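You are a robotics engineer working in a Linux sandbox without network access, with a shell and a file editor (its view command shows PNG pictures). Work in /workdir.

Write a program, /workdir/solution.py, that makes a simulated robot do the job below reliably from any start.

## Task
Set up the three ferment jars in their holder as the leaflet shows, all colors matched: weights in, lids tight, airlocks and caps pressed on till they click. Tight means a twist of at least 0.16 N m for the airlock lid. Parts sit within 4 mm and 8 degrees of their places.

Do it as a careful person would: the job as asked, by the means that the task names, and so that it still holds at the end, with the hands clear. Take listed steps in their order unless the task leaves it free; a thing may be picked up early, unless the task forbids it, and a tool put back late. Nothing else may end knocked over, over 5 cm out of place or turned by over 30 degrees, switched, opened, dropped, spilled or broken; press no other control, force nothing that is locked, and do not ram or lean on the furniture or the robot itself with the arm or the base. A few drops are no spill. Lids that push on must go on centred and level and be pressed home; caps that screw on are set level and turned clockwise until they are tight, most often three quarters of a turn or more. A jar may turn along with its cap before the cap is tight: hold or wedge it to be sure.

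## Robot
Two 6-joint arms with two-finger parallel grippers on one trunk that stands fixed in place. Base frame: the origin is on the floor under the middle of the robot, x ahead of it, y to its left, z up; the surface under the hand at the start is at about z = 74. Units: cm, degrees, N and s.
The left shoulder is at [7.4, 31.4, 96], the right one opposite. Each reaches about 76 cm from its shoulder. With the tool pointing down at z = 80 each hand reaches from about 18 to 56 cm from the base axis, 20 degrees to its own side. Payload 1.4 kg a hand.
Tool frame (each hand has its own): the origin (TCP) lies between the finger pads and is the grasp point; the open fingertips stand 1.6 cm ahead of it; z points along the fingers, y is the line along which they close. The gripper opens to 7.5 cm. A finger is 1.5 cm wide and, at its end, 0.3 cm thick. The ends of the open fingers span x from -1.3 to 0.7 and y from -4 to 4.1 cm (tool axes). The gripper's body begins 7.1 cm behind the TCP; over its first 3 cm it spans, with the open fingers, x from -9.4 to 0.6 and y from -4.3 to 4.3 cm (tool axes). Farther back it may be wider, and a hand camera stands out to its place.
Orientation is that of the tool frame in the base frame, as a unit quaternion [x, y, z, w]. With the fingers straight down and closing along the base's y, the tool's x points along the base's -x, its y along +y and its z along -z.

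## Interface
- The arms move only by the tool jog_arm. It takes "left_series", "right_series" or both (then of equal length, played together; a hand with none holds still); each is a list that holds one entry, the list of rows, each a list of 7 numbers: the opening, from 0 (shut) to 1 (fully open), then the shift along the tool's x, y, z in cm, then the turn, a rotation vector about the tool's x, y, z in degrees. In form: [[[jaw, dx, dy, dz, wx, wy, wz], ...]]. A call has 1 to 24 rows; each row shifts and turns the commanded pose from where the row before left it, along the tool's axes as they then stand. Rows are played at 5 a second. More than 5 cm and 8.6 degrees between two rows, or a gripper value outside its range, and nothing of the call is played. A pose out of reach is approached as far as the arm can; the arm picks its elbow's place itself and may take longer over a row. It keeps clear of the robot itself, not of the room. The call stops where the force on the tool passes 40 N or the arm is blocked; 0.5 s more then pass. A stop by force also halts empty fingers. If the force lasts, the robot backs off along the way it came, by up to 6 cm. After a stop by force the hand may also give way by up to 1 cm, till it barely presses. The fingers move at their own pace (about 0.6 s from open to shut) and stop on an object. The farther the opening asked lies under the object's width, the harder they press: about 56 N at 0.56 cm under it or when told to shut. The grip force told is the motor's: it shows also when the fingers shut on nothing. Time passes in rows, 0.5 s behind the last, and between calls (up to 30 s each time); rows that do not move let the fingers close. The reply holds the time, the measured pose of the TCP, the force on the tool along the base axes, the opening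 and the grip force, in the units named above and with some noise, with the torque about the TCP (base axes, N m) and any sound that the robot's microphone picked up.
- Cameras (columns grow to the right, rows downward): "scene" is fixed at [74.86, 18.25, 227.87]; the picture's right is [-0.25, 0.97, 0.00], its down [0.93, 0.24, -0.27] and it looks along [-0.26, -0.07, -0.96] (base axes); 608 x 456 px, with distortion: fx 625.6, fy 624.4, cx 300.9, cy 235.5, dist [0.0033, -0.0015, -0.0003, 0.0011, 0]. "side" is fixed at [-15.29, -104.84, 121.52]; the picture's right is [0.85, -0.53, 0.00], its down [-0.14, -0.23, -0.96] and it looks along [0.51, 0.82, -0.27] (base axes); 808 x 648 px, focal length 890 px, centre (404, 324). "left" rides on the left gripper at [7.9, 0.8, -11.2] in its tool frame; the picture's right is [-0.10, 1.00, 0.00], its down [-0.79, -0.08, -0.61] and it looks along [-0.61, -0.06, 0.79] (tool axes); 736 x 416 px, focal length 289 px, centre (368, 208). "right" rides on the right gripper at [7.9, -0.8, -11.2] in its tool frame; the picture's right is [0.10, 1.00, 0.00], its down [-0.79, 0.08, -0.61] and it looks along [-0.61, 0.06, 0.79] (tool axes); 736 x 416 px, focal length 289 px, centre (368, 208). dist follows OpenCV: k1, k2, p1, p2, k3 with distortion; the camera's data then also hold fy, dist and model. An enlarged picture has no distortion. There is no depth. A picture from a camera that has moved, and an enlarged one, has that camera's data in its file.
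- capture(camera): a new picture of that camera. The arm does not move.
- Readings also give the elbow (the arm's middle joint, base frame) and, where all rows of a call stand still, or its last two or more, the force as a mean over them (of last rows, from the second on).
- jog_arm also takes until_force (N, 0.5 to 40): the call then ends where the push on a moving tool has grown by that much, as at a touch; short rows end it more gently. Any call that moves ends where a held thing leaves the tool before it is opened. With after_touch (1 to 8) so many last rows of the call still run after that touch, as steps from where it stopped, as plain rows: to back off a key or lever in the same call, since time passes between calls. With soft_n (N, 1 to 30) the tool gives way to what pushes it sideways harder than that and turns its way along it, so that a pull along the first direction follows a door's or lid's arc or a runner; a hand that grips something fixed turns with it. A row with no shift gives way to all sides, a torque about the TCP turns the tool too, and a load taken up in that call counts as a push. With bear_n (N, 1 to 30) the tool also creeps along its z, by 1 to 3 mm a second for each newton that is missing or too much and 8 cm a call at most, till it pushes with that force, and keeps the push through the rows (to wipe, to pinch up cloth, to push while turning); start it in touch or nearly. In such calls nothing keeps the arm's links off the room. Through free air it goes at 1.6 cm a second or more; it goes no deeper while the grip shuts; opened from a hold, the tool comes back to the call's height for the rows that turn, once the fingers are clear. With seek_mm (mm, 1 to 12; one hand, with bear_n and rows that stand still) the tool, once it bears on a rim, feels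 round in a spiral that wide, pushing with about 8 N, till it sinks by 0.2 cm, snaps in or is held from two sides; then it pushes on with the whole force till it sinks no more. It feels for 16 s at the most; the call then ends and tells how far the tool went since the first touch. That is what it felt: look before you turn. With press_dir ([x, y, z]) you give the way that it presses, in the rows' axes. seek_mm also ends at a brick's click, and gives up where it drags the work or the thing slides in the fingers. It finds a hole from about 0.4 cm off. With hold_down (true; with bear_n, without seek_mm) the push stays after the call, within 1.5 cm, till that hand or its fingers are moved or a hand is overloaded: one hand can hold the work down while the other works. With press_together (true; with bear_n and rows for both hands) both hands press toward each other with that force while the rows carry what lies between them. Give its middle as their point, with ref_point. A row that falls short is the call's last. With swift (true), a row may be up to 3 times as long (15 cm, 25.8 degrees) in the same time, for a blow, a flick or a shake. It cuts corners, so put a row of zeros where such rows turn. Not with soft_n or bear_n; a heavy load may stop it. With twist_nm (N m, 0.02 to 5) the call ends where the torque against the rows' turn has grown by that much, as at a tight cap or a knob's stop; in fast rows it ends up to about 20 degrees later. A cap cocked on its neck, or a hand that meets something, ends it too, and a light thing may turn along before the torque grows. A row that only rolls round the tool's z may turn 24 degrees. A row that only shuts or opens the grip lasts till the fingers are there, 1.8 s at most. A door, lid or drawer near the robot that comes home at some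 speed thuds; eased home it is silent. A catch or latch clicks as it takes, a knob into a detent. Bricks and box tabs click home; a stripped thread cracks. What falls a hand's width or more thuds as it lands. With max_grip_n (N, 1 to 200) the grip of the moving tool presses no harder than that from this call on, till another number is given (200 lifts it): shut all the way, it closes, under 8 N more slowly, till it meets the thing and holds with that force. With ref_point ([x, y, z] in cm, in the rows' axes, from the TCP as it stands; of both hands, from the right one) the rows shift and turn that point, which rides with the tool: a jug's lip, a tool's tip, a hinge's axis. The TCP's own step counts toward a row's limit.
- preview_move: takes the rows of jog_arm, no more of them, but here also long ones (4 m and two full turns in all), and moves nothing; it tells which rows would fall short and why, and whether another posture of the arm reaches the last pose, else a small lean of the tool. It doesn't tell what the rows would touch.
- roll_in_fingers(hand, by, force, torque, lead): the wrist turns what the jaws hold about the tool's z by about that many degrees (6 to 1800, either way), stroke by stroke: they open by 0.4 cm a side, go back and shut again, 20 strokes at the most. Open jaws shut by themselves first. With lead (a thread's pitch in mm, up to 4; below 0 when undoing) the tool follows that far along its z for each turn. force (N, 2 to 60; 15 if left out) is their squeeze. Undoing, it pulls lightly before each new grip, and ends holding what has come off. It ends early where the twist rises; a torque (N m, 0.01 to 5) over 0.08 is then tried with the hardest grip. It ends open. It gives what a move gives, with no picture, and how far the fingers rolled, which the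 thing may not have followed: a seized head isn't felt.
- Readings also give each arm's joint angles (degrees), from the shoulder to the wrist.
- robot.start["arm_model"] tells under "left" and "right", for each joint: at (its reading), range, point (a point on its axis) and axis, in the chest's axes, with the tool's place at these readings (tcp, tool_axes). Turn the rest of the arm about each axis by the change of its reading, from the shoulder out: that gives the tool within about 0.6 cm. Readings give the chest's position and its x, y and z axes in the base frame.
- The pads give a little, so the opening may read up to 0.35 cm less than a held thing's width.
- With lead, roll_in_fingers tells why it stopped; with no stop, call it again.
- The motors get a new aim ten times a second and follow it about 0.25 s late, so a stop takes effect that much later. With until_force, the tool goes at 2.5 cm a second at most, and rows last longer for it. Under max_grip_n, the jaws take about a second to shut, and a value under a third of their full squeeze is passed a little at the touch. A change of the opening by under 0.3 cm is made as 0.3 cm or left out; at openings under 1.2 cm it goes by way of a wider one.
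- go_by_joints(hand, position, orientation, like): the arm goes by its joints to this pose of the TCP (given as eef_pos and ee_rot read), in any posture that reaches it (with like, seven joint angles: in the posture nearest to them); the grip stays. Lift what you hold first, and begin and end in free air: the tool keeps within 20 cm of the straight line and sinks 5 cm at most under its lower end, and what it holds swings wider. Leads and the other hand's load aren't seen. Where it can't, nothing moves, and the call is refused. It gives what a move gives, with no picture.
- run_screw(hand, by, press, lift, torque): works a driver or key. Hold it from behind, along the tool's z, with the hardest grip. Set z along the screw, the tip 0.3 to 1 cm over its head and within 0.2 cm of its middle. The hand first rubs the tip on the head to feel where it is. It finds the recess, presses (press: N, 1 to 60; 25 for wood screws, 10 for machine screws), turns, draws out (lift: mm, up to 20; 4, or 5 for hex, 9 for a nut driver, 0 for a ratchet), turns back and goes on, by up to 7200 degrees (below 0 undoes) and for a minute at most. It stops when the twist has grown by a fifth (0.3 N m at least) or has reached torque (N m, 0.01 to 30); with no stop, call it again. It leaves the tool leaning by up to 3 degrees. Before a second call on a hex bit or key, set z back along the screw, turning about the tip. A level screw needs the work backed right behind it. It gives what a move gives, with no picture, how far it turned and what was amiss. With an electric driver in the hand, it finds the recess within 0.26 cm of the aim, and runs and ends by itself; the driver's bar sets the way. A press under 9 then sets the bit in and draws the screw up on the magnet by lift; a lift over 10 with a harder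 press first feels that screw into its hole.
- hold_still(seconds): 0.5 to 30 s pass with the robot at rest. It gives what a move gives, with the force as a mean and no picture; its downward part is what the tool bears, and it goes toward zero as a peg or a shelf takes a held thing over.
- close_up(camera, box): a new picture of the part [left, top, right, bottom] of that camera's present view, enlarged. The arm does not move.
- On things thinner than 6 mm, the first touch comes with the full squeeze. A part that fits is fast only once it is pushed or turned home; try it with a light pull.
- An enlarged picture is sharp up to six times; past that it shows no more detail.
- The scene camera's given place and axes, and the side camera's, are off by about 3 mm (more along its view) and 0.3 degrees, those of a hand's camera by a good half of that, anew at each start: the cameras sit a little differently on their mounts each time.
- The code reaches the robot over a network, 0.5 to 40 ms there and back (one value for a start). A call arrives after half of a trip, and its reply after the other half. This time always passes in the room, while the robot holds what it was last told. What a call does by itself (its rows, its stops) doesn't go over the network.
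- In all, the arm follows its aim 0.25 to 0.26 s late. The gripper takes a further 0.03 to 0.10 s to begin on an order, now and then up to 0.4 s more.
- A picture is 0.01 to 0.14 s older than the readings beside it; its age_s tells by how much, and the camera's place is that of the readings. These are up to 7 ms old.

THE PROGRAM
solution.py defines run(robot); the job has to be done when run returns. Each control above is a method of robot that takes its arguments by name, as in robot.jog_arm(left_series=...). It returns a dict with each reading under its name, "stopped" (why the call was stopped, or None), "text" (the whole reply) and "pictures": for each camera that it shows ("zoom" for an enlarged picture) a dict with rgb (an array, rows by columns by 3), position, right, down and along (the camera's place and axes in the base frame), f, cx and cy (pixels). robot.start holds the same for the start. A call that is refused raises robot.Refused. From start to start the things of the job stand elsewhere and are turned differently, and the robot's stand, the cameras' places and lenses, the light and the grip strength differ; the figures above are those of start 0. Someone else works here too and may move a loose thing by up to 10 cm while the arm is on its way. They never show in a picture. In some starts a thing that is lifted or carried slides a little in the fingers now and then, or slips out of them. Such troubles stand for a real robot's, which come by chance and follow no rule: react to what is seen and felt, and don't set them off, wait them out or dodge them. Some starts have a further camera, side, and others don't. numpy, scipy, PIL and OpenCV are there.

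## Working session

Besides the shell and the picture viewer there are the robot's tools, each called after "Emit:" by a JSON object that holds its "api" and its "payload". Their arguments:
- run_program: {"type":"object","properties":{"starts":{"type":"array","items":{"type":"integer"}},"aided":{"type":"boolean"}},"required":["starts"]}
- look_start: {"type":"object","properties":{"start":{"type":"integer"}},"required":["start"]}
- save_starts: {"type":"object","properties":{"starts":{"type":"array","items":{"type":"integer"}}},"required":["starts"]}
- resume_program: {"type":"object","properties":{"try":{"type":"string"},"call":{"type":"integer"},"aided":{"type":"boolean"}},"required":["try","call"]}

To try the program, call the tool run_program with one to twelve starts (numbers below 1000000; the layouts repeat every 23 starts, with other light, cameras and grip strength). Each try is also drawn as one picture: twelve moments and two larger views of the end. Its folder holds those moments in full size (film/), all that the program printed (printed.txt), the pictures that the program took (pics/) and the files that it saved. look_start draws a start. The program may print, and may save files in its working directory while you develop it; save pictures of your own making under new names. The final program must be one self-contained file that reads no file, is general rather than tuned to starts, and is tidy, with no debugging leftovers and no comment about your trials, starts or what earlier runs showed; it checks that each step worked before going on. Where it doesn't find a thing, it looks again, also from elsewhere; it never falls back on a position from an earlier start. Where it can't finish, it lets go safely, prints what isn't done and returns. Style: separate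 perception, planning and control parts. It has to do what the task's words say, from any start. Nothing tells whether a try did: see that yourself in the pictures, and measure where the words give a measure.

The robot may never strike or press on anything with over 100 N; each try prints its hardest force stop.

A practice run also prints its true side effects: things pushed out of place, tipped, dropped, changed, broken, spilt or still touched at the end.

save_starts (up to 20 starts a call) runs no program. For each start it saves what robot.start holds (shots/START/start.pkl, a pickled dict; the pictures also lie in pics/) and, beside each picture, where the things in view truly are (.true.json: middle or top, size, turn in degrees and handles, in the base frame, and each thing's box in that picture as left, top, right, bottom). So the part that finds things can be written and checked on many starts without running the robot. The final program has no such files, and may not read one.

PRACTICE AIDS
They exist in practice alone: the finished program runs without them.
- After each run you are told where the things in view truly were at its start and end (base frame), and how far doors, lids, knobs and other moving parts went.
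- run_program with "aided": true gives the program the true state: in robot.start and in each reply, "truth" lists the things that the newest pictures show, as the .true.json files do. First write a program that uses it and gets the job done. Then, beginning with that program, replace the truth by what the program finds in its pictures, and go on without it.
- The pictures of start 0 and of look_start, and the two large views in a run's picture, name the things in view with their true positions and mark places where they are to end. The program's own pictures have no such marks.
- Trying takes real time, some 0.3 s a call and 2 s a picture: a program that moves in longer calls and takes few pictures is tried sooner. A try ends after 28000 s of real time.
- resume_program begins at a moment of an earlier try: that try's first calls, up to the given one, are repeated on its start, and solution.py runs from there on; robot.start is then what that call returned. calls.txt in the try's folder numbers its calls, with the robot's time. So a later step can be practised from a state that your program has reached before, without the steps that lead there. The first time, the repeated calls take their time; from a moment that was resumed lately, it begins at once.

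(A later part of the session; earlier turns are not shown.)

```bash
cd /workdir; cat src/f_tasks.py; cat src/g_control.py
```

```text
# ======================================================================================
# Planning: which hand takes a part, how, and whether it sets it down on the way
# ======================================================================================

PINCH = np.array([0.1, 0.0, 1.0])       # the point between the pads that comes onto a part's axis
REGRASP_COST = 1.5


def way_out(poses):
    """The direction in which the hand leaves a grasp: up, and back along its fingers."""
    y, z = poses[..., :3, 1], poses[..., :3, 2]
    return unit(UP - y * y[..., 2:] - z)


def standoff(arm, T):
    """The pose from which the hand looks at what it grasps at T: as far back as it gets with ease."""
    backs = np.array([4.5, 3.5, 2.5, 1.5, 0.8])
    poses = np.array([shifted(T, back * way_out(T)) for back in backs])
    return poses[np.argmin(arm.strain(poses) - backs)]


def spins(kind):
    """The turns about its axis that leave a part as it was."""
    return np.array([pose(rotation=rot(UP * a * DEG)) for a in range(0, 360, 90 if kind == 'jar' else 10)])


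class Grip:
    """One way to hold a part: offsets are the hand's poses in the part's frame, all round its axis."""

    def __init__(self, kind, height, width, tilt, turn=0, cost=0.0, final=True, deeper=0.0):
        R = hand_rotation(turn * DEG, tilt * DEG)
        self.offsets = spins(kind) @ pose(height * UP - R @ (PINCH - deeper * UP), R)
        self.height, self.width, self.tilt, self.final = height, width, tilt, final
        self.cost = cost + 0.4 * (min(abs(tilt - 10), 70) / 45) ** 2


GRIPS = {
    'jar': [Grip('jar', 9.8, 5.15, tilt, turn) for tilt in range(0, 50, 7) for turn in range(0, 90, 15)],
    'weight': [Grip('weight', 2.45, 1.3, tilt) for tilt in range(0, 56, 5)],
    'lid': [Grip('lid', 1.05, 5.76, tilt) for tilt in range(0, 56, 5)],
    'cap': [Grip('cap', 1.0, 3.9, tilt) for tilt in range(0, 61, 5)],
    'airlock': [Grip('airlock', height, width, tilt, 0, cost, height > 2)
                for height, width, cost in ((5.6, 3.2, 0), (4.4, 3.2, 0.1), (3.1, 3.2, 0.3), (0.6, 1.0, 0.8))
                for tilt in np.r_[0:82:7.5, 90:150:15, -135:-44:15]],
}
TURNING_GRIPS = [Grip('lid', 0.85, 5.76, tilt, deeper=0.3) for tilt in range(0, 66, 5)]


def untried(part, grips):
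    return [grip for grip in grips if grip not in part.tried] or grips


def reach_cost(arm, poses, rise):
    """How awkward it is for the arm to be at each pose and to rise from there."""
    cost = np.full(len(poses), np.inf)
    hanging = poses[:, 2, 2] < -0.1
    cost[hanging] = np.maximum(arm.strain(poses[hanging]), arm.strain(moved(poses[hanging], rise * UP)))
    return cost


def room_at(poses, opening, things):
    """The hand's clearance on its way into each pose. It may come nearer to what bears the part."""
    way = np.concatenate([moved(poses, back * way_out(poses)) for back in (0, 1.5, 4)])
    points = HAND_POINTS.at(opening)
    bearing = [thing for thing in things if thing.kind in BOARD_SIZES
               or np.linalg.norm(thing.T[:2, 3] - apply(poses[0], PINCH)[:2]) < 1]
    room = np.minimum(clearance(way, points, bearing) + 0.5,
                      clearance(way, points, [thing for thing in things if thing not in bearing], False))
    return room.reshape(3, -1).min(0)


def best_pose(arm, poses, opening, things, rise):
    """The cost of the easiest of these hand poses, and that pose."""
    cost = reach_cost(arm, poses, rise)
    order = np.argsort(cost)[:(cost < 5).sum()]
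    best = (np.inf, None)
    for some in np.split(order, [3, 9]):
        if len(some) and cost[some[0]] < best[0] - 0.05:
            room = room_at(poses[some], opening, things)
            total = cost[some] + np.where(room > -0.4, 3 * np.maximum(0, 0.8 - room) ** 2, np.inf)
            best = min(best, (total.min(), poses[some[total.argmin()]]), key=first)
    return best


def best_grasp(arm, grip, T, things):
    return best_pose(arm, T @ grip.offsets, grip.width + 1.2, things, 2.5)


def best_release(arm, kind, offsets, width, seat, things):
    """The same for letting go at a seat, with the height from which a weight drops the last bit."""
    best = (np.inf, None, 0)
    for drop in (0.1, 0.45, 0.8, 1.2) if kind == 'weight' else (0,):
        if drop < best[0]:
            cost, T = best_pose(arm, shifted(seat, drop * UP) @ offsets, width + 0.8, things, SPECS[kind].travel + 1.5 - drop)
            best = min(best, (cost + drop, T, drop), key=first)
    return best


def widest_opening(T, width, things):
    openings = np.minimum(width + np.array([2.4, 2.0, 1.6, 1.2, 0.9]), 7.45)
    return max(openings, key=lambda opening: min(room_at(T[None], opening, things)[0], (opening - width) / 2))


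class Costs:
    """What each arm and grip costs with a part at T: bounds from reach alone, the rest only when asked for."""

    def __init__(self, arms, grips, T, exact):
        poses = T @ np.concatenate([grip.offsets for grip in grips])
        self.bounds = {(arm, grip): grip.cost / 2 + cost.min() for arm in arms
                       for grip, cost in zip(grips, np.split(reach_cost(arm, poses, 2.5), len(grips)))}
        self.of = functools.cache(lambda key: key[1].cost / 2 + exact(*key))


def cheapest(keys, count, *costs):
    """The keys with the lowest sum of these costs, each with that sum."""
    found = []
    for bound, key in sorted(((sum(c.bounds.get(key, np.inf) for c in costs), key) for key in keys), key=first):
        if bound >= (found[-1][0] - 0.05 if len(found) == count else np.inf):
            break
        found = sorted(found + [(sum(c.of(key) for c in costs), key)], key=first)[:count]
    return [(cost, key) for cost, key in found if np.isfinite(cost)]


def free_spots(part, things):
    """Poses in which a part may rest on the bare table between two grasps, each with its cost."""
    grid = table_grid((24, -35), (49, 50), TABLE, 5.0).reshape(-1, 3)
    ring = np.vstack([outline(0.3, radius, count=16) for radius in (1, 3.2, 5.5)])
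    room = clearance(np.array([pose(spot) for spot in grid]), ring, things, False)
    if part.kind == 'airlock':
        turns = [rot(UP * yaw * DEG) @ rot((0, 90 * DEG, 0)) for yaw in range(0, 360, 30)]
        rests = [pose(part.shape.radius * UP - R @ part.shape.middle, R) for R in turns]
    else:
        rests = [pose(rotation=rot(UP * yaw * DEG)) for yaw in range(0, 90, 30 if part.kind == 'jar' else 90)]
    poses = np.array([shifted(T, spot) for spot in grid[room > 0.5] for T in rests])
    return poses, np.repeat(0.2 * (2 - room[room > 0.5]), len(rests))


class Move(NamedTuple):
    """An arm takes a part with a grip, to its seat or else to a spot on the table."""
    cost: float
    arm: object = None
    grip: Grip = None
    spot: np.ndarray = None


def leg_costs(arms, costs, spots):
    """The likeliest arms and grips for one leg, and what each costs when that leg ends at each spot."""
    keys, totals = [], [np.full(len(spots), np.inf)]
    for arm, steep in itertools.product(arms, range(-1, 2)):
        own = [key for key in costs.bounds if key[0] is arm and np.clip(key[1].tilt // 60, -1, 1) == steep]
        for cost, (arm, grip) in cheapest(own, 3, costs):
            poses = spots[:, None] @ grip.offsets
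            room = (poses[:12, :, 2, :3] @ HAND_POINTS.at(grip.width + 1.2).T).min(-1) + poses[:12, :, 2, 3] - TABLE
            room = np.resize(room, poses.shape[:2])
            there = np.where(room > 0.1, 3 * np.maximum(0, 0.3 - room) ** 2, np.inf)
            there[room > 0.1] += reach_cost(arm, poses[room > 0.1], 0)
            keys.append((arm, grip))
            totals.insert(-1, cost + grip.cost / 2 + there.min(1))
    return keys, np.array(totals)


def plan_move(arms, part, seat, things, rough=False):
    """The next move for a part: straight to its seat, or by way of the table for a better grasp."""
    grips = untried(part, GRIPS[part.kind])
    picks = Costs(arms, grips, part.T, lambda arm, grip: best_grasp(arm, grip, part.T, things)[0])
    places = Costs(arms, [grip for grip in grips if grip.final], seat,
                   lambda arm, grip: best_release(arm, part.kind, grip.offsets, grip.width, seat, things)[0])
    best = min([Move(cost, *key) for cost, key in cheapest(picks.bounds, 1, picks, places)], default=Move(np.inf))
    if best.cost < REGRASP_COST:
        return best
    detour = REGRASP_COST + sum(min(cheapest(c.bounds, 1, c), default=[np.inf])[0] for c in (picks, places))
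    if rough or best.cost <= detour:
        return best._replace(cost=min(best.cost, detour))
    spots, crowding = free_spots(part, things)
    extra = REGRASP_COST + crowding + 0.01 * np.linalg.norm(spots[:, :2, 3] - (part.T[:2, 3] + seat[:2, 3]) / 2, axis=1)
    (takers, there), (bringers, onward) = leg_costs(arms, picks, spots), leg_costs(arms, places, spots)
    totals = there.min(0) + onward.min(0) + extra
    for i in np.argsort(totals)[:60]:
        if totals[i] >= best.cost - 0.05:
            break
        legs = (takers[there[:, i].argmin()], bringers[onward[:, i].argmin()])
        cost = picks.of(legs[0]) + places.of(legs[1]) + extra[i]
        cost += sum(grip.cost / 2 + best_grasp(arm, grip, spots[i], things)[0] for arm, grip in legs)
        best = min(best, Move(cost, *legs[0], spots[i]), key=first)
    return best


def plan_next(arms, world, parts):
    """Of these parts, the one to fit next: that which the others would hinder the most if they went first."""
    def urgency(part):
        now = plan_move(arms, part, world.seat(part), world.known([part]), True).cost
        others = [Thing(other.kind, T=world.seat(other)) for other in parts if other is not part]
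        later = plan_move(arms, part, world.seat(part), world.known(parts) + others, True).cost
        distance = min(np.linalg.norm((world.seat(part)[:3, 3] - arm.chain.points[0])[:2]) for arm in arms)
        return min(later, 20) - min(now, 25) + 0.02 * distance

    return parts[0] if len(parts) == 1 else max(parts, key=urgency)


def plan_set_down(arm, things):
    """The nearest free spot on the table where the arm can put down what it holds; None if there is none."""
    part = arm.held
    spots, crowding = free_spots(part, things)
    offsets = spins(part.kind) @ inv(part.local)
    costs = reach_cost(arm, (spots[:, None] @ offsets).reshape(-1, 4, 4), 2.5).reshape(len(spots), -1).min(1)
    costs += crowding + 0.03 * np.linalg.norm(spots[:, :2, 3] - part.T[:2, 3], axis=1)
    return next((spot for spot in spots[np.argsort(costs)[:40]]
                 if best_pose(arm, spot @ offsets, arm.grip.width + 1.2, things, 2.5)[0] < 4), None)


class Hold(NamedTuple):
    """An arm takes hold of a seated part with its hand at T, and can turn it by arc from there."""
    cost: float
    arm: object = None
    grip: Grip = None
    T: np.ndarray = None
    arc: float = 0.0


def plan_press(arms, part, things):
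    """The hold from which a seated part can be pressed the hardest."""
    holds = [Hold(np.inf)]
    for arm, grip in itertools.product(arms, untried(part, GRIPS[part.kind])):
        cost, T = best_grasp(arm, grip, part.T, things) if grip.final else (np.inf, None)
        if np.isfinite(cost):
            holds.append(Hold(cost + grip.cost + 200 / min(arm.hardest_push(T), 45), arm, grip, T))
    return min(holds, key=first)


def plan_turn(arms, lid, things):
    """The hold from which a seated lid can be turned the farthest with ease, up to half a turn."""
    holds, points = [Hold(np.inf)], HAND_POINTS.at(7.3)
    for arm, grip in itertools.product(arms, untried(lid, TURNING_GRIPS)):
        poses = (lid.T @ grip.offsets)[::-1]
        q = arm.joints_for(poses)
        strain = np.maximum(arm.chain.strain(q), arm.strain(moved(poses, 1.5 * UP)))
        free = strain < 2.0
        if free.any():
            free[free] = clearance(poses[free], points, things) > 0.15
        onward = free & np.roll(free, -1) & (np.abs(np.roll(q, -1, axis=0) - q).max(1) < 0.6)
        for start in np.flatnonzero(onward):
            for steps in range(1, np.argmin(np.r_[np.roll(onward, -start)[:18], False]) + 1):
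                cost = 30 / steps + strain[start] + np.roll(strain, -start)[:steps + 1].max() / 2 + grip.cost
                holds.append(Hold(cost, arm, grip, poses[start], steps * 10 * DEG))
    return min(holds, key=first)


def plan_lookouts(spotter, arm, points, things):
    """Poses from which the free hand sees these points from another side than the working hand, the best first."""
    target = points.mean(0)
    own = unit(apply(arm.T, arm.mount[:3, 3]) - target)
    poses, costs = [], []
    for azimuth, elevation, distance, slant in itertools.product(range(0, 360, 12), (10, 20, 32), (27, 32, 39, 47), (12, 30, 48)):
        ray = np.cos(elevation * DEG) * level(azimuth * DEG) + np.sin(elevation * DEG) * UP
        R = hand_rotation((azimuth + 180) * DEG, (90 - elevation - slant) * DEG)
        poses.append(pose(target + distance * ray - R @ spotter.mount[:3, 3], R))
        costs.append(3 * (ray @ own) ** 2 + 0.03 * distance + 0.015 * elevation)
    costs = np.array(costs) + spotter.strain(np.array(poses))
    blockers, best = [(thing.shape, thing.T) for thing in [*things, arm]], []
    for i in np.argsort(costs):
        if costs[i] >= min(best[-1][0] if len(best) == 4 else 5, 5):
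            break
        T = poses[i]
        apart = room_to_robot(spotter, spotter.joints_for(T), arm)
        if apart > 0.5 and clearance(T[None], HAND_POINTS.at(spotter.OPEN), things)[0] >= 1.6:
            view = View(spotter.lens, T @ spotter.mount, blockers + [(gripper_shape(spotter.OPEN), T)])
            hidden = 1 - view.shows(points, 10, 0.4).mean()
            best = sorted(best + [(costs[i] + 4 * hidden + 0.1 * max(0, 5 - apart), T)], key=first)[:4]
    return [T for _, T in best]


# ======================================================================================
# Control: one arm, with soft joints that stick
# ======================================================================================

class Trouble(Exception):
    """A step did not go as meant."""


class Stopped(Trouble):
    """The robot cut a move short."""


class NoRoute(Trouble):
    """Something is in an arm's way."""


class BadHold(Trouble):
    """A part has to be put down and taken anew."""


class Arm:
    """Drives an arm through the angles that its joints aim at, and tells where its hand truly is."""

    STIFFNESS = np.array([7500, 7000, 7000, 1300, 1300, 1300.0])        # N cm per radian
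    FRICTION = np.radians([0.32, 0.62, 0.22, 0.38, 0.42, 0.33])         # how far a joint trails its aim
    SCATTER = np.radians([0.09, 0.12, 0.1, 0.13, 0.13, 0.13])           # how well it makes a small step
    PLAY = np.radians([0.14, 0, 0, 0, 0, 0])                            # how far it may be from its motor's angle
    OPEN = 7.5

    def __init__(self, robot, name, calibration):
        self.robot, self.name, self.errors = robot, name, calibration.errors[name]
        self.chain = Chain(robot.start['arm_model'][name], np.array(robot.start['chest position']))
        self.clicks = 0
        self.q = np.radians(robot.start[f'{name}_joint angles'])[self.chain.real]
        self.read(robot.start)
        self.aim = self.motors
        self.lead = np.array([-self.FRICTION, self.FRICTION])
        self.opening = self.width
        self.load = 0.0
        self.held, self.grip = None, None
        self.lens = robot.start['pictures'][name]
        self.mount = inv(self.chain.forward(self.motors)) @ View(self.lens).camera

    def read(self, reply):
        def get(key):
            return np.array(reply[f'{self.name}_{key}'], float)

        self.motors = np.radians(get('joint angles'))[self.chain.real]
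        self.locate(pose(get('eef_pos'), Rotation.from_quat(get('ee_rot')).as_matrix()))
        self.width = float(get('width'))
        self.force = get('mean force' if f'{self.name}_mean force' in reply else 'ft_force')
        self.torque = get('ft_torque')
        self.clicks += any(sound in str(reply.get('heard')) for sound in ('snap', 'click'))
        self.reply = reply

    def locate(self, reading):
        """Refines the motors' angles by a reading of the tool's pose. The joints follow where their play ends."""
        weight = 1 / np.r_[[0.012] * 3, [0.05 * DEG] * 3]
        J = self.chain.jacobian(self.motors) * weight[:, None]
        gap = difference(reading, self.chain.forward(self.motors)) * weight
        self.motors = self.motors + np.linalg.solve(J.T @ J + np.eye(6) / (0.04 * DEG) ** 2, J.T @ gap)
        self.q = np.clip(self.q, self.motors - self.PLAY, self.motors + self.PLAY)

    # ---- where the hand truly is

    def _corrections(self):
        e = self.errors
        return shifted(turned(np.eye(4), e[9:12], self.chain.points[0]), e[6:9]), pose(e[12:15], rot(e[15:]))

    def pose_at(self, q):
        base, tool = self._corrections()
        return base @ self.chain.forward(q + self.errors[:6]) @ tool

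    def joints_for(self, T):
        base, tool = self._corrections()
        return self.chain.inverse(inv(base) @ T @ inv(tool)) - self.errors[:6]

    @property
    def T(self):
        return self.pose_at(self.q)

    def sensitivity(self, q):
        """How the hand's true pose changes with each of the arm's errors."""
        T = self.pose_at(q)
        return np.c_[self.chain.jacobian(q), transport(T[:3, 3] - self.chain.points[0]),
                     np.kron(np.eye(2), T[:3, :3])]

    @property
    def shape(self):
        return gripper_shape(round(self.width, 1))

    def holds(self):
        return self.width > self.grip.width - 0.7

    def strain(self, T):
        return self.chain.strain(self.joints_for(T))

    def hardest_push(self, T):
        """How hard the hand at T can push down before it lags its aim so far that it counts as blocked."""
        q = self.joints_for(T)
        return 21 / np.linalg.norm(self.chain.jacobian(q)[:3] @ self.give(UP, q=q))

    # ---- motion

    def give(self, force, point=None, torque=(0, 0, 0), q=None):
        """How far the joints must aim beyond their angles for the hand to exert this force and torque."""
        J = self.chain.jacobian(self.q if q is None else q, point)
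        return J.T @ np.r_[force, np.multiply(torque, 100)] / self.STIFFNESS

    def rows_between(self, start, end):
        """The fewest rows that take the aim evenly from start to end."""
        for count in itertools.count(1):
            poses = self.chain.forward(np.linspace(start, end, count + 1))
            steps = np.linalg.inv(poses[:-1]) @ poses[1:]
            rows = np.c_[steps[:, :3, 3], Rotation.from_matrix(steps[:, :3, :3]).as_rotvec() / DEG]
            if (np.linalg.norm(rows.reshape(-1, 2, 3), axis=2) < (4.6, 8.2)).all():
                return np.c_[np.full(count, np.clip(self.opening / self.OPEN, 0, 1)), rows].tolist()

    def play(self, aims, **options):
        """Sends these aims, one row each, and more where they lie far apart."""
        rows = [row for start, end in itertools.pairwise([self.aim, *aims]) for row in self.rows_between(start, end)]
        self.aim = np.array(aims[-1])
        for at in range(0, len(rows), 24):
            self.read(self.robot.jog_arm(**{f'{self.name}_series': [rows[at:at + 24]]}, **options))
            if self.reply['stopped']:
                self.aim, self.load = self.motors, 0.0
                raise Stopped(self.reply['stopped'])

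    def follow(self, path, load=None, free=True, **options):
        """Takes the joints through these angles, each led by as much as friction and load hold it back.

        load is the weight that the hand is to bear by the end; below zero, it presses down.
        """
        loads = np.linspace(self.load, self.load if load is None else load, len(path) + 1)[1:]
        aims, before, sense = [], self.q, np.zeros(6, int)
        lead = self.aim - self.q - self.give(UP * self.load)
        lead = np.clip(lead, *self.lead)
        for q, self.load in zip(path, loads):
            moves = np.abs(q - before) > 0.04 * DEG
            sense = np.where(moves, np.sign(q - before), sense).astype(int)
            lead = np.where(moves, self.lead[(sense > 0).astype(int), range(6)], lead)
            before = np.where(moves, q, before)
            aims.append(q + lead + self.give(UP * self.load, q=q))
        self.play(aims, **options)
        if free and np.abs(path[-1] - self.q).max() > 6 * DEG:
            self.play([self.q])
            self.aim, self.load = self.motors, 0.0
            raise Stopped(f'the {self.name} arm was held up')
        if free:
            miss = np.clip(path[-1] - self.q, -self.FRICTION, self.FRICTION) * (sense != 0)
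            self.lead += np.where([sense < 0, sense > 0], 0.6, 0.15) * miss
            middle = self.lead.mean(0)
            half = np.clip(self.lead[1] - middle, 0.6 * self.FRICTION, 1.7 * self.FRICTION)
            self.lead = np.array([middle - half, middle + half])

    def travel(self, path, step=3.5):
        """Follows a long path of joint angles at an even pace, with a gentle start and end."""
        path = np.vstack([self.q, path])
        poses = self.chain.forward(path)
        steps = np.array([difference(b, a) for a, b in zip(poses, poses[1:])])
        length = np.maximum(np.linalg.norm(steps[:, :3], axis=1) / step, np.linalg.norm(steps[:, 3:], axis=1) / (7 * DEG))
        along = np.r_[0, np.cumsum(length + 1e-6)]
        pace = np.r_[0.4, 0.8, np.ones(max(0, int(along[-1] - 1.3))), 0.7, 0.3]
        at = np.cumsum(pace) / pace.sum() * along[-1]
        self.follow(np.array([np.interp(at, along, joint) for joint in path.T]).T)

    def line(self, goal, step=1.2, **options):
        """Moves the hand straight to a pose."""
        path = self.joints_for(straight(self.T, goal, step, 6 * DEG))
        if not np.isfinite(path).all():
            raise Trouble(f'the {self.name} arm cannot reach there')
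        self.follow(path, **options)

    def settle(self, goal, point=None, across=0.05, height=0.2, turn=0.7, tries=6):
        """Nudges the fewest joints till a point that rides with the hand is within these bounds of its goal."""
        local = np.zeros(3) if point is None else apply(inv(self.T), point)
        weight = 1 / np.r_[across, across, height, [turn * DEG] * 3]
        for _ in range(tries):
            T = self.T
            gap = np.r_[apply(goal, local) - apply(T, local), difference(goal, T)[3:]] * weight
            if np.abs(gap).max() < 1:
                return True
            J = self.chain.jacobian(self.q, apply(T, local)) * weight[:, None]
            options = []
            for used in map(np.array, itertools.product((0, 1), repeat=6)):
                A = J * used
                step = np.linalg.solve(A.T @ A + np.eye(6) / (3 * DEG) ** 2, A.T @ gap)
                cost = ((gap - A @ step) ** 2).sum() + 0.5 * ((A * self.SCATTER) ** 2).sum()
                options.append((cost if used.any() else np.inf, step))
            self.follow([self.q + min(options, key=lambda option: option[0])[1]])
        return False

    def descend(self, goal, point):
        """Sinks to a pose in small steps, and keeps a point that rides with the hand right over its place there."""
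        local = apply(inv(self.T), point)
        target = apply(goal, local)
        sense = np.sign(self.aim[0] - self.q[0] - self.lead[:, 0].mean())
        for _ in range(int((point[2] - target[2]) / 0.3) + 3):
            point = apply(self.T, local)
            if point[2] < target[2] + 0.12:
                break
            J = self.chain.jacobian(self.q, point)
            outward = np.cross(J[3:, 1], UP)
            swing, ahead, rise = np.linalg.solve(np.column_stack([J[:3, 0], outward, UP]), target - point)
            step = np.linalg.solve(J, np.r_[0.7 * ahead * outward + max(-0.3, rise - 0.05) * UP, 0, 0, 0])
            if np.linalg.norm(swing * J[:3, 0]) > 0.04:
                step[0] = 0.9 * swing + 0.7 * (np.sign(swing) - sense) * self.FRICTION[0]
                sense = np.sign(swing)
            self.play([self.aim + step])

    def bear(self, load, rows=2):
        """Stays in place and bears this weight; below zero, it presses down."""
        self.follow([self.q] * rows, load, False)

    def push(self, force):
        """Pushes straight down with this force for a moment, and eases off again."""
        self.load = -2.0
        loads = np.r_[-force * np.array([0.25, 0.5, 0.7, 0.85, 1, 1, 1, 1, 0.8, 0.6, 0.4, 0.2]), self.load]
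        self.play([self.q + self.give(load * UP) for load in loads])

    def set_opening(self, opening, force=None):
        """Moves the fingers while the arm stands still."""
        self.opening = opening
        self.play([self.aim] * 2, **({} if force is None else {'max_grip_n': force}))
```

```bash
cd /workdir; cat src/f_plan.py; cat src/a_head.py; cat devkit.py exp_full.py
```

```text
# ======================================================================================
# Planning: kinematics, clearance and routes
# ======================================================================================

class Chain:
    """The kinematics of one arm as its readings have it. Joint angles may come in batches."""

    USEFUL = ([-180, -180, 22, -180, 25, -180], [180, 180, 165, 180, 155, 180])     # keeps clear of singular postures

    def __init__(self, model, chest):
        real = [i for i, (low, high) in enumerate(model['range']) if high > low]
        self.real = real
        self.low, self.high = np.radians(np.clip(np.array(model['range'])[real].T, *self.USEFUL))
        self.points = np.array(model['point'])[real] + chest
        self.axes = unit(np.array(model['axis'])[real])
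        u, _, vt = np.linalg.svd(np.array(model['tool_axes']).T)
        self.tool = pose(np.array(model['tcp']) + chest, u @ vt)
        self.tool, self.points, axes = self.frames(-np.radians(model['at'])[real])
        self.axes, self.tool[:3, :3] = np.round(axes), np.round(self.tool[:3, :3])
        self.wrist = np.array([self.points[5, 0], self.points[0, 1], self.points[5, 2]])
        self.points[4:] = self.wrist

    def frames(self, q):
        """The tool's pose, and a point and the axis of each joint."""
        q = np.asarray(q, float)
        T = np.broadcast_to(np.eye(4), q.shape[:-1] + (4, 4))
        points, axes = [], []
        for i, (point, axis) in enumerate(zip(self.points, self.axes)):
            points.append(T[..., :3, :3] @ point + T[..., :3, 3])
            axes.append(T[..., :3, :3] @ axis)
            K, angle = np.cross(np.eye(3), axis), q[..., i, None, None]
            turn = np.zeros_like(T) + np.eye(4)
            turn[..., :3, :3] += np.sin(angle) * K + (1 - np.cos(angle)) * K @ K
            turn[..., :3, 3] = point - turn[..., :3, :3] @ point
            T = T @ turn
        return T @ self.tool, np.stack(points, -2), np.stack(axes, -2)

    def forward(self, q):
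        return self.frames(q)[0]

    def outline(self, q):
        """Some points on the hand, and some along each link from the base on."""
        T, joints, _ = self.frames(q)
        links = np.linspace(joints[..., :4, :], joints[..., 1:5, :], 6, axis=-2)
        hand = HAND_POINTS.sparse @ np.swapaxes(T[..., :3, :3], -1, -2) + T[..., None, :3, 3]
        return hand, links.reshape(*joints.shape[:-2], -1, 3)

    def jacobian(self, q, point=None):
        T, points, axes = self.frames(q)
        return np.c_[np.cross(axes, (T[:3, 3] if point is None else point) - points), axes].T

    def inverse(self, T):
        """The joint angles with the elbow up; not-a-number where the arm is too short."""
        base, shoulder, elbow, forearm = self.points[:4]
        wrist = T[..., :3, :3] @ apply(inv(self.tool), self.wrist) + T[..., :3, 3] - base
        bearing = np.arctan2(wrist[..., 1], wrist[..., 0])
        z = T[..., :3, 2]
        ahead = z[..., 0] * np.cos(bearing) + z[..., 1] * np.sin(bearing)
        aside = z[..., 1] * np.cos(bearing) - z[..., 0] * np.sin(bearing)
        pitch = np.arctan2(ahead, z[..., 2]) % (2 * np.pi)

        def flat(v):
            return v[2] + 1j * v[0]

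        goal = (wrist[..., 2] + 1j * np.hypot(wrist[..., 0], wrist[..., 1]) - flat(shoulder - base)
                - flat(self.wrist - forearm) * np.exp(1j * pitch))
        upper, lower = flat(elbow - shoulder), flat(forearm - elbow)
        cosine = (np.abs(goal) ** 2 - abs(upper) ** 2 - abs(lower) ** 2) / (2 * abs(upper * lower))
        with np.errstate(invalid='ignore'):
            bend = np.arccos(cosine) - np.angle(lower / upper)
            lean = np.angle(goal / (upper + lower * np.exp(1j * bend)))
        q = np.stack([bearing * self.axes[0, 2], lean, bend, pitch - lean - bend,
                      np.arccos(np.clip(aside * self.tool[1, 2], -1, 1)), 0 * bearing], -1)
        rest = np.swapaxes(self.forward(q)[..., :3, :3], -1, -2) @ T[..., :3, :3]
        q[..., 5] = np.arctan2(rest[..., 1, 0], rest[..., 0, 0]) * (self.axes[5] @ self.tool[:3, 2])
        return q

    def strain(self, q):
        """How awkward a posture is: 0 at ease, growing near the joints' ends and the arm's full stretch."""
        room = np.minimum(q - self.low, self.high - q) / DEG
        comfort = np.array([20, 20, 45, 12, 35, 25])
        with np.errstate(invalid='ignore'):
            cost = (np.maximum(0, 1 - room / comfort) ** 2 * [1, 1, 3, 1, 1, 1]).sum(-1)
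            return np.where((room > 1.5).all(-1), cost, np.inf)


def hand_rotation(yaw, tilt, lean=0.0):
    """Fingers down with the camera behind them; tilt swings them ahead, lean to their left (radians)."""
    return rot(UP * yaw) @ rot((lean, 0, 0)) @ rot((0, -tilt, 0)) @ np.diag([-1.0, 1, -1])


class HandPoints:
    """Points all over the hand in its tool frame, to measure its clearance."""

    def __init__(self):
        hulls = gripper_shape(0).hulls
        finger = np.vstack([surface_points(hulls[2], 0.7), hulls[2].points, surface_points(hulls[3], 1.5)])
        self.fingers = np.vstack([finger, finger * (1, -1, 1)])
        self.sides = np.repeat([[0, 0.5, 0], [0, -0.5, 0]], len(finger), axis=0)
        camera = Convex(box((6.7, -2.1, -13.2), (9.7, 2.1, -10.2)))
        stick = Convex(box((-1.5, -1.2, -12.2), (6.7, 1.2, -11.2)))
        wrist = box((-7.5, -3, -27), (-1.5, 3, -23.5))
        self.body = np.vstack([surface_points(hulls[4], 2.0), surface_points(hulls[5], 3.0),
                               surface_points(camera, 1.3), surface_points(stick, 2.0), wrist])
        wide = self.at(7.5)
        self.sparse = wide[np.unique(np.round(wide / 4) @ (1, 1e3, 1e6), return_index=True)[1]]

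    def at(self, width):
        return np.vstack([self.fingers + self.sides * width, self.body])


HAND_POINTS = HandPoints()
PLATFORM = Shape()      # what the arms stand on, with the room that the robot keeps round it
PLATFORM.solid(box((-15, -49, 60), (19.3, 49, 92.8)))


def room_to_robot(arm, q, other):
    """For each posture, the room to the other arm and to its own upper arm, beyond what the robot insists on."""
    def gap(a, b):
        return np.linalg.norm(a[..., :, None, :] - b[..., None, :, :], axis=-1).min((-1, -2))

    (hand, links), (other_hand, other_links) = arm.chain.outline(q), other.chain.outline(other.q)
    return np.min([gap(hand, other_hand) - 6.5, gap(hand, other_links) - 8, gap(links, other_hand) - 8,
                   gap(links, other_links) - 10, gap(hand, links[..., :12, :]) - 8.5], axis=0)


def clearance(poses, points, things, table=True):
    """For each pose, the least distance (up to 2) from the points, carried at that pose, to the things."""
    world = poses[:, :3, :3] @ points.T + poses[:, :3, 3:]
    low, high = world.min(2), world.max(2)
    least = np.minimum(2.0, low[:, 2] - TABLE if table else np.full(len(poses), 2.0))
    for shape, T in [(PLATFORM, np.eye(4))] + [(thing.shape, thing.T) for thing in things]:
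        corners = apply(T, shape.corners)
        first, last = corners.min(0) - 2, corners.max(0) + 2
        near = np.flatnonzero(((low < last) & (high > first)).all(1))
        if len(near):
            rows, columns = np.nonzero(((world[near] > first[:, None]) & (world[near] < last[:, None])).all(1))
            local = apply(inv(T), world[near[rows], :, columns])
            np.minimum.at(least, near[rows], np.min([hull.distance(local) for hull in shape.hulls], axis=0))
    return least


def straight(A, B, step=1.0, turn=5 * DEG):
    """Poses from A (left out) to B along a straight line."""
    d = difference(B, A)
    count = int(max(np.linalg.norm(d[:3]) / step, np.linalg.norm(d[3:]) / turn) - 1e-6) + 1
    return np.array([stepped(A, d * k / count) for k in range(1, count + 1)])


def within_reach(arm, poses):
    """Joint angles for these poses; those out of reach are drawn in, or tilted where the wrist's range ends."""
    poses = poses.copy()
    for _ in range(60):
        joints = arm.joints_for(poses)
        short = ~(joints[:, 2] > arm.chain.low[2])
        if not short.any():
            break
        poses[short, :3, 3] -= 0.7 * unit((poses[short, :3, 3] - arm.chain.points[0]) * (1, 1, 0))
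    return np.clip(joints, arm.chain.low + 1.5 * DEG, arm.chain.high - 1.5 * DEG)


def plan_route(arm, other, goal, points, things):
    """Joint angles that lead up, across and down to the goal: as low, and as little drawn in, as is clear."""
    start, end = arm.T, arm.joints_for(goal)
    if not np.isfinite(arm.chain.strain(end)):
        return None
    count = int(max(np.abs(end - arm.q).max() / (5 * DEG), np.linalg.norm(goal[:3, 3] - start[:3, 3]) / 1.5)) + 2
    across = arm.pose_at(np.linspace(arm.q, end, count))

    def room(joints):
        return np.minimum(clearance(arm.pose_at(joints), points, [*things, other]), room_to_robot(arm, joints, other) + 1.6)

    allowed = room(np.array([arm.q, end]))
    best = (-np.inf, None)
    heights = np.r_[0, np.arange(min(start[2, 3], goal[2, 3]) + 1.5, 108, 1.5)]
    radial = (across[:, :3, 3] - arm.chain.points[0]) * (1, 1, 0)
    for reach, height in [(99, height) for height in heights] + list(itertools.product((34, 28, 23, 19), heights[::2])):
        raised = moved(across, np.maximum(0, height - across[:, 2:3, 3]) * UP)
        drawn = moved(raised, np.minimum(0, reach - np.linalg.norm(radial, axis=1))[:, None] * unit(radial))
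        joints = within_reach(arm, np.concatenate([straight(start, raised[0], 1.5), straight(raised[0], drawn[0], 1.5), drawn[1:],
                                                   straight(drawn[-1], raised[-1], 1.5), straight(raised[-1], goal, 1.5)]))
        away = np.linalg.norm(arm.pose_at(joints)[:, None, :3, 3] - [start[:3, 3], goal[:3, 3]], axis=2)
        needed = np.minimum(1.6, (allowed - 0.25 + 0.15 * np.maximum(away - 4, 0)).min(1))
        spare = (room(joints) - needed).min()
        best = max(best, (spare, joints), key=first)
        if spare >= 0:
            break
    return best[1] if best[0] > -0.8 else None


PARKING = (48, 27, 99, 0)


def polar_pose(arm, outward, reach, height, tilt):
    """A hand pose by its bearing from the shoulder (degrees towards the arm's own side), reach, height and tilt."""
    shoulder = arm.chain.points[0] * (1, 1, 0)
    bearing = np.sign(shoulder[1]) * outward * DEG
    return pose(shoulder + reach * level(bearing) + height * UP, hand_rotation(bearing, tilt * DEG))
"""Sets up three ferment jars in their holder: jars, weights, lids, airlocks, caps.

Lengths are in cm and forces in N. A pose is a 4x4 matrix, in the base frame unless named otherwise.
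"""
import contextlib
import functools
import itertools
from typing import NamedTuple

import cv2
import numpy as np
from scipy.optimize import least_squares
from scipy.spatial import ConvexHull
from scipy.spatial.transform import Rotation

UP = np.array([0.0, 0.0, 1.0])
DEG = np.pi / 180


def first(option):
    return option[0]


# ======================================================================================
# Geometry
# ======================================================================================

def unit(v):
    v = np.asarray(v, float)
    return v / (np.sqrt((v * v).sum(-1, keepdims=True)) + 1e-12)


def rot(vector):
    return cv2.Rodrigues(np.asarray(vector, float))[0]


def rotvec(matrix):
    return Rotation.from_matrix(matrix[:3, :3]).as_rotvec()


def pose(position=(0, 0, 0), rotation=None):
    T = np.eye(4)
    T[:3, 3] = position
    if rotation is not None:
        T[:3, :3] = rotation
    return T


def inv(T):
    return pose(-T[:3, :3].T @ T[:3, 3], T[:3, :3].T)


def apply(T, points):
    return np.asarray(points, float) @ T[:3, :3].T + T[:3, 3]


def shifted(T, shift):
    return pose(T[:3, 3] + shift, T[:3, :3])


def moved(poses, shifts):
    poses = poses.copy()
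    poses[..., :3, 3] += shifts
    return poses


def turned(T, vector, about):
    """T turned by a rotation vector about a point."""
    R = rot(vector)
    return pose(about + R @ (T[:3, 3] - about), R @ T[:3, :3])


def difference(A, B):
    """Shift and rotation vector that lead from pose B to pose A."""
    return np.r_[A[:3, 3] - B[:3, 3], rotvec(A[:3, :3] @ B[:3, :3].T)]


def stepped(T, step):
    return pose(T[:3, 3] + step[:3], rot(step[3:]) @ T[:3, :3])


def turn_between(a, b):
    """The shortest rotation vector that takes direction a to direction b."""
    axis = np.cross(unit(a), unit(b))
    return unit(axis) * np.arctan2(np.linalg.norm(axis), unit(a) @ unit(b))


def angle_between(a, b):
    return np.arccos(np.clip(unit(a) @ unit(b), -1, 1))


def wrap(angle, period=2 * np.pi):
    return (angle + period / 2) % period - period / 2


def heading(v):
    return np.arctan2(v[1], v[0])


def level(angle):
    return np.array([np.cos(angle), np.sin(angle), 0.0])
"""Dev harness: logging of looks, checkpoints, truth."""
import sys, os, pickle, json, time, traceback
sys.path.insert(0,'/workdir')
import lib
from lib import *
np.set_printoptions(precision=2,suppress=True,linewidth=200)
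G=dict(robot=None,calls=0,truth={},n=0,clock=0.0,reply=None,all=[])
LOG=open('dev.txt','a',buffering=1) if os.path.basename(os.getcwd())[0].isdigit() else sys.stdout
def log(*a): print('[%d %.0fs]'%(G['calls'],G['clock']),*a,file=LOG)
class Proxy:
    def __getattr__(self,name):
        if name.startswith('__'): raise AttributeError(name)
        f=getattr(G['robot'],name)
        if not callable(f) or isinstance(f,type): return f
        def call(**k):
            r=f(**k); G['calls']+=1; G['clock']=r.get('clock',G['clock']); G['reply']=r
            if r.get('truth'):
                G['last']=r['truth']; G['recent']=[x for x in G.get('recent',[]) if x[0]>=G['calls']-1]+[(G['calls'],r['truth'])]
            odd={x:str(r[x])[:110] for x in r if r[x] is not None and not x.startswith(('left_','right_','chest')) and x not in ('text','clock','pictures','truth')}
            if odd: log('ODD',name,odd)
            return r
        return call
def sname(sh):
    for k,v in SHAPES.items():
        if v is sh: return k
    return float(2*np.abs(sh.hulls[0].points[:,1]).min())
_search=lib.search_pose
def search(views,shape,mean,information,*a,**k):
    fit=_search(views,shape,mean,information,*a,**k)
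    caller=sys._getframe(1).f_code.co_name
    if caller=='measure' or (caller=='calibrate' and G.get('on')):
        tag=sys._getframe(2).f_code.co_name; G['n']+=1
        members=[(sname(s),T) for s,T in shape.members] if isinstance(shape,Group) else [(sname(shape),np.eye(4))]
        pickle.dump(dict(n=G['n'],call=G['calls'],tag=tag,views=[dict(png=cv2.imencode('.jpg',v.rgb,[cv2.IMWRITE_JPEG_QUALITY,97])[1],focal=v.focal,centre=v.centre,camera=v.camera,blockers=[(sname(s),T) for s,T in v.blockers]) for v in views],
            members=members,mean=mean,information=information,T=fit.T,score=fit.score,truth=G.get('last')),open('looks.pkl','ab'))
        d=difference(fit.T,mean); mid=SHAPES[members[0][0]].middle
        log('   look',G['n'],tag,members[0][0],'x%d'%len(views),'score %.2f len %.0f surp %.1f'%(fit.score,fit.length,fit.surprise),apply(fit.T,mid)-apply(mean,mid),np.round(d[3:]/DEG,1))
    return fit
lib.search_pose=search
def traced(cls,name,show=None):
    f=getattr(cls,name)
    def g(self,*a,**k):
        r=f(self,*a,**k)
        log('  ',name,show(self,r,*a,**k) if show else r); return r
    setattr(cls,name,g)
def checkpoint(job,name):
    pickle.dump((job,G['calls']),open(f'ck_{G["calls"]}.pkl','wb')); log('CHECKPOINT',name)
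def begin(robot):
    G['robot']=robot
    if robot.start.get('clock',1)>0:
        import glob
        cfg=json.load(open('/workdir/resume.json')); s=os.getcwd().split('start')[-1]
        job,G['calls']=pickle.load(open(cfg[s],'rb')); G['on']=True
        return job,True
    return Job(Proxy()),False

def true(name,near):
    c=[t for t in G.get('last') or [] if name==t['name'] or (name=='jar' and 'ferment jar' in t['name'])]
    if not c: return None
    t=min(c,key=lambda t:np.linalg.norm(np.array(t['centre'][:2])-near[:2]))
    return '%s yaw %s tilt %s z %s'%(t['centre'],t['yaw'],t['tilt'],t['foot_top_z'])
START=int(os.getcwd().split('start')[-1]) if 'start' in os.getcwd() else -1
from devkit import *
NAMES={'jar':'ferment jar','weight':'pickling weight','lid':'airlock lid','airlock':'airlock','cap':'airlock cap','holder':'jar holder'}
def tru(thing,T=None):
    at=apply(thing.T if T is None else T,thing.shape.middle)
    c=[t for _,ts in reversed(G.get('recent',[])) for t in ts if t['name']==NAMES[thing.kind] or (thing.kind=='jar' and t['name'].endswith('ferment jar'))]
    return min(c,key=lambda t:round(np.linalg.norm(np.array(t['centre'])-at))) if c else None
def versus(w,part,seat):
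    d=apply(part.T,part.shape.middle)-apply(seat,part.shape.middle)
    s='est %s lean %.1f'%(d,angle_between(part.T[:3,2],seat[:3,2])/DEG)
    b=w.below(part); p,q=tru(part),tru(b)
    if p and q:
        B=pose(np.array(q['centre'])-b.shape.middle,rot(UP*heading(b.T[:3,0])))
        if b.kind=='holder': B[:3,:3]=rot(UP*(heading(b.T[:3,0])+wrap(q['yaw']*DEG-heading(b.T[:3,0]),np.pi/2)))
        s+=' TRUE %s tilt %s/%s'%(np.array(p['centre'])-apply(w.seat(part,B),part.shape.middle),p['tilt'],q['tilt'])
    return s
def err(part):
    p=tru(part) if part.local is not None else None
    return 'est-true %s tilt %.0f/%s'%(apply(part.T,part.shape.middle)-p['centre'],angle_between(part.T[:3,2],UP)/DEG,p['tilt']) if p else ''
traced(Skills,'lower',lambda s,r,arm,goal:'h=%.2f lateral %s F %s'%(r,(arm.T[:2,3]-goal[:2,3]),arm.force))
traced(Skills,'shut',lambda s,r,arm,part,grip,sq:'%s w %.2f grip %s %s'%(part,arm.width,arm.reply[arm.name+'_grip_force'],err(part)))
def cf(s,r,arm,part,goal):
    return '%s shift %s miss %s turn %.1f q %s'%(part,apply(r,PINCH)-apply(goal,PINCH),apply(arm.T,PINCH)-apply(r,PINCH),np.linalg.norm(difference(r,arm.T)[3:])/DEG,np.round(arm.q/DEG))
traced(Skills,'centre_fingers',cf)
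traced(Skills,'line_up',lambda s,r,arm,slide:versus(s.world,arm.held,r))
traced(Skills,'twist',lambda s,r,arm,c,arc,step,tq:'%.0f of %.0f stiff %s tq %s F %s w %.2f'%(r[0]/DEG,arc/DEG,r[1],arm.torque,arm.force,arm.width))
traced(Arm,'push',lambda s,r,f:'%.0f clicks %d F %s w %.2f at %s'%(f,s.clicks,s.force,s.width,s.T[:3,3]))
traced(Skills,'post_spotter',lambda s,r,arm,part:s.spotter and s.spotter.name)
_mis=lib.misfit
def misfit_(T,seat):
    r=_mis(T,seat); f=sys._getframe(1)
    if f.f_code.co_name=='confirm':
        part=f.f_locals['part']; old=part.T; part.T=T; log('   confirm',part,versus(f.f_locals['self'].world,part,seat)); part.T=old
    return r
lib.misfit=misfit_
def announce(cls,name,show):
    f=getattr(cls,name)
    def g(self,*a,**k):
        log(show(self,*a,**k)); return f(self,*a,**k)
    setattr(cls,name,g)
announce(Skills,'take_hold',lambda s,arm,part,grip,goal,sq:'HOLD %s %s h%.1f t%.0f at %s'%(part,arm.name,grip.height,grip.tilt,part.T[:3,3]))
announce(Skills,'set_down',lambda s,arm,spot:'SETDOWN %s'%spot[:3,3])
announce(Job,'survey',lambda s,p:'SURVEY missing %s'%[str(t) for t in s.world.missing()][:4])
_fit=Job.fit
def fit_(self,part):
    G['on']=True; checkpoint(self,str(part)); _fit(self,part)
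Job.fit=fit_
def pr(*a): log('PRINT',*a); print(*a)
lib.print=pr
def run(robot):
    job,resumed=begin(robot)
    try: job.work()
    except Trouble as t: pr('Giving up',t)
    except Exception: log(traceback.format_exc()); raise
    finally: job.finish()
```

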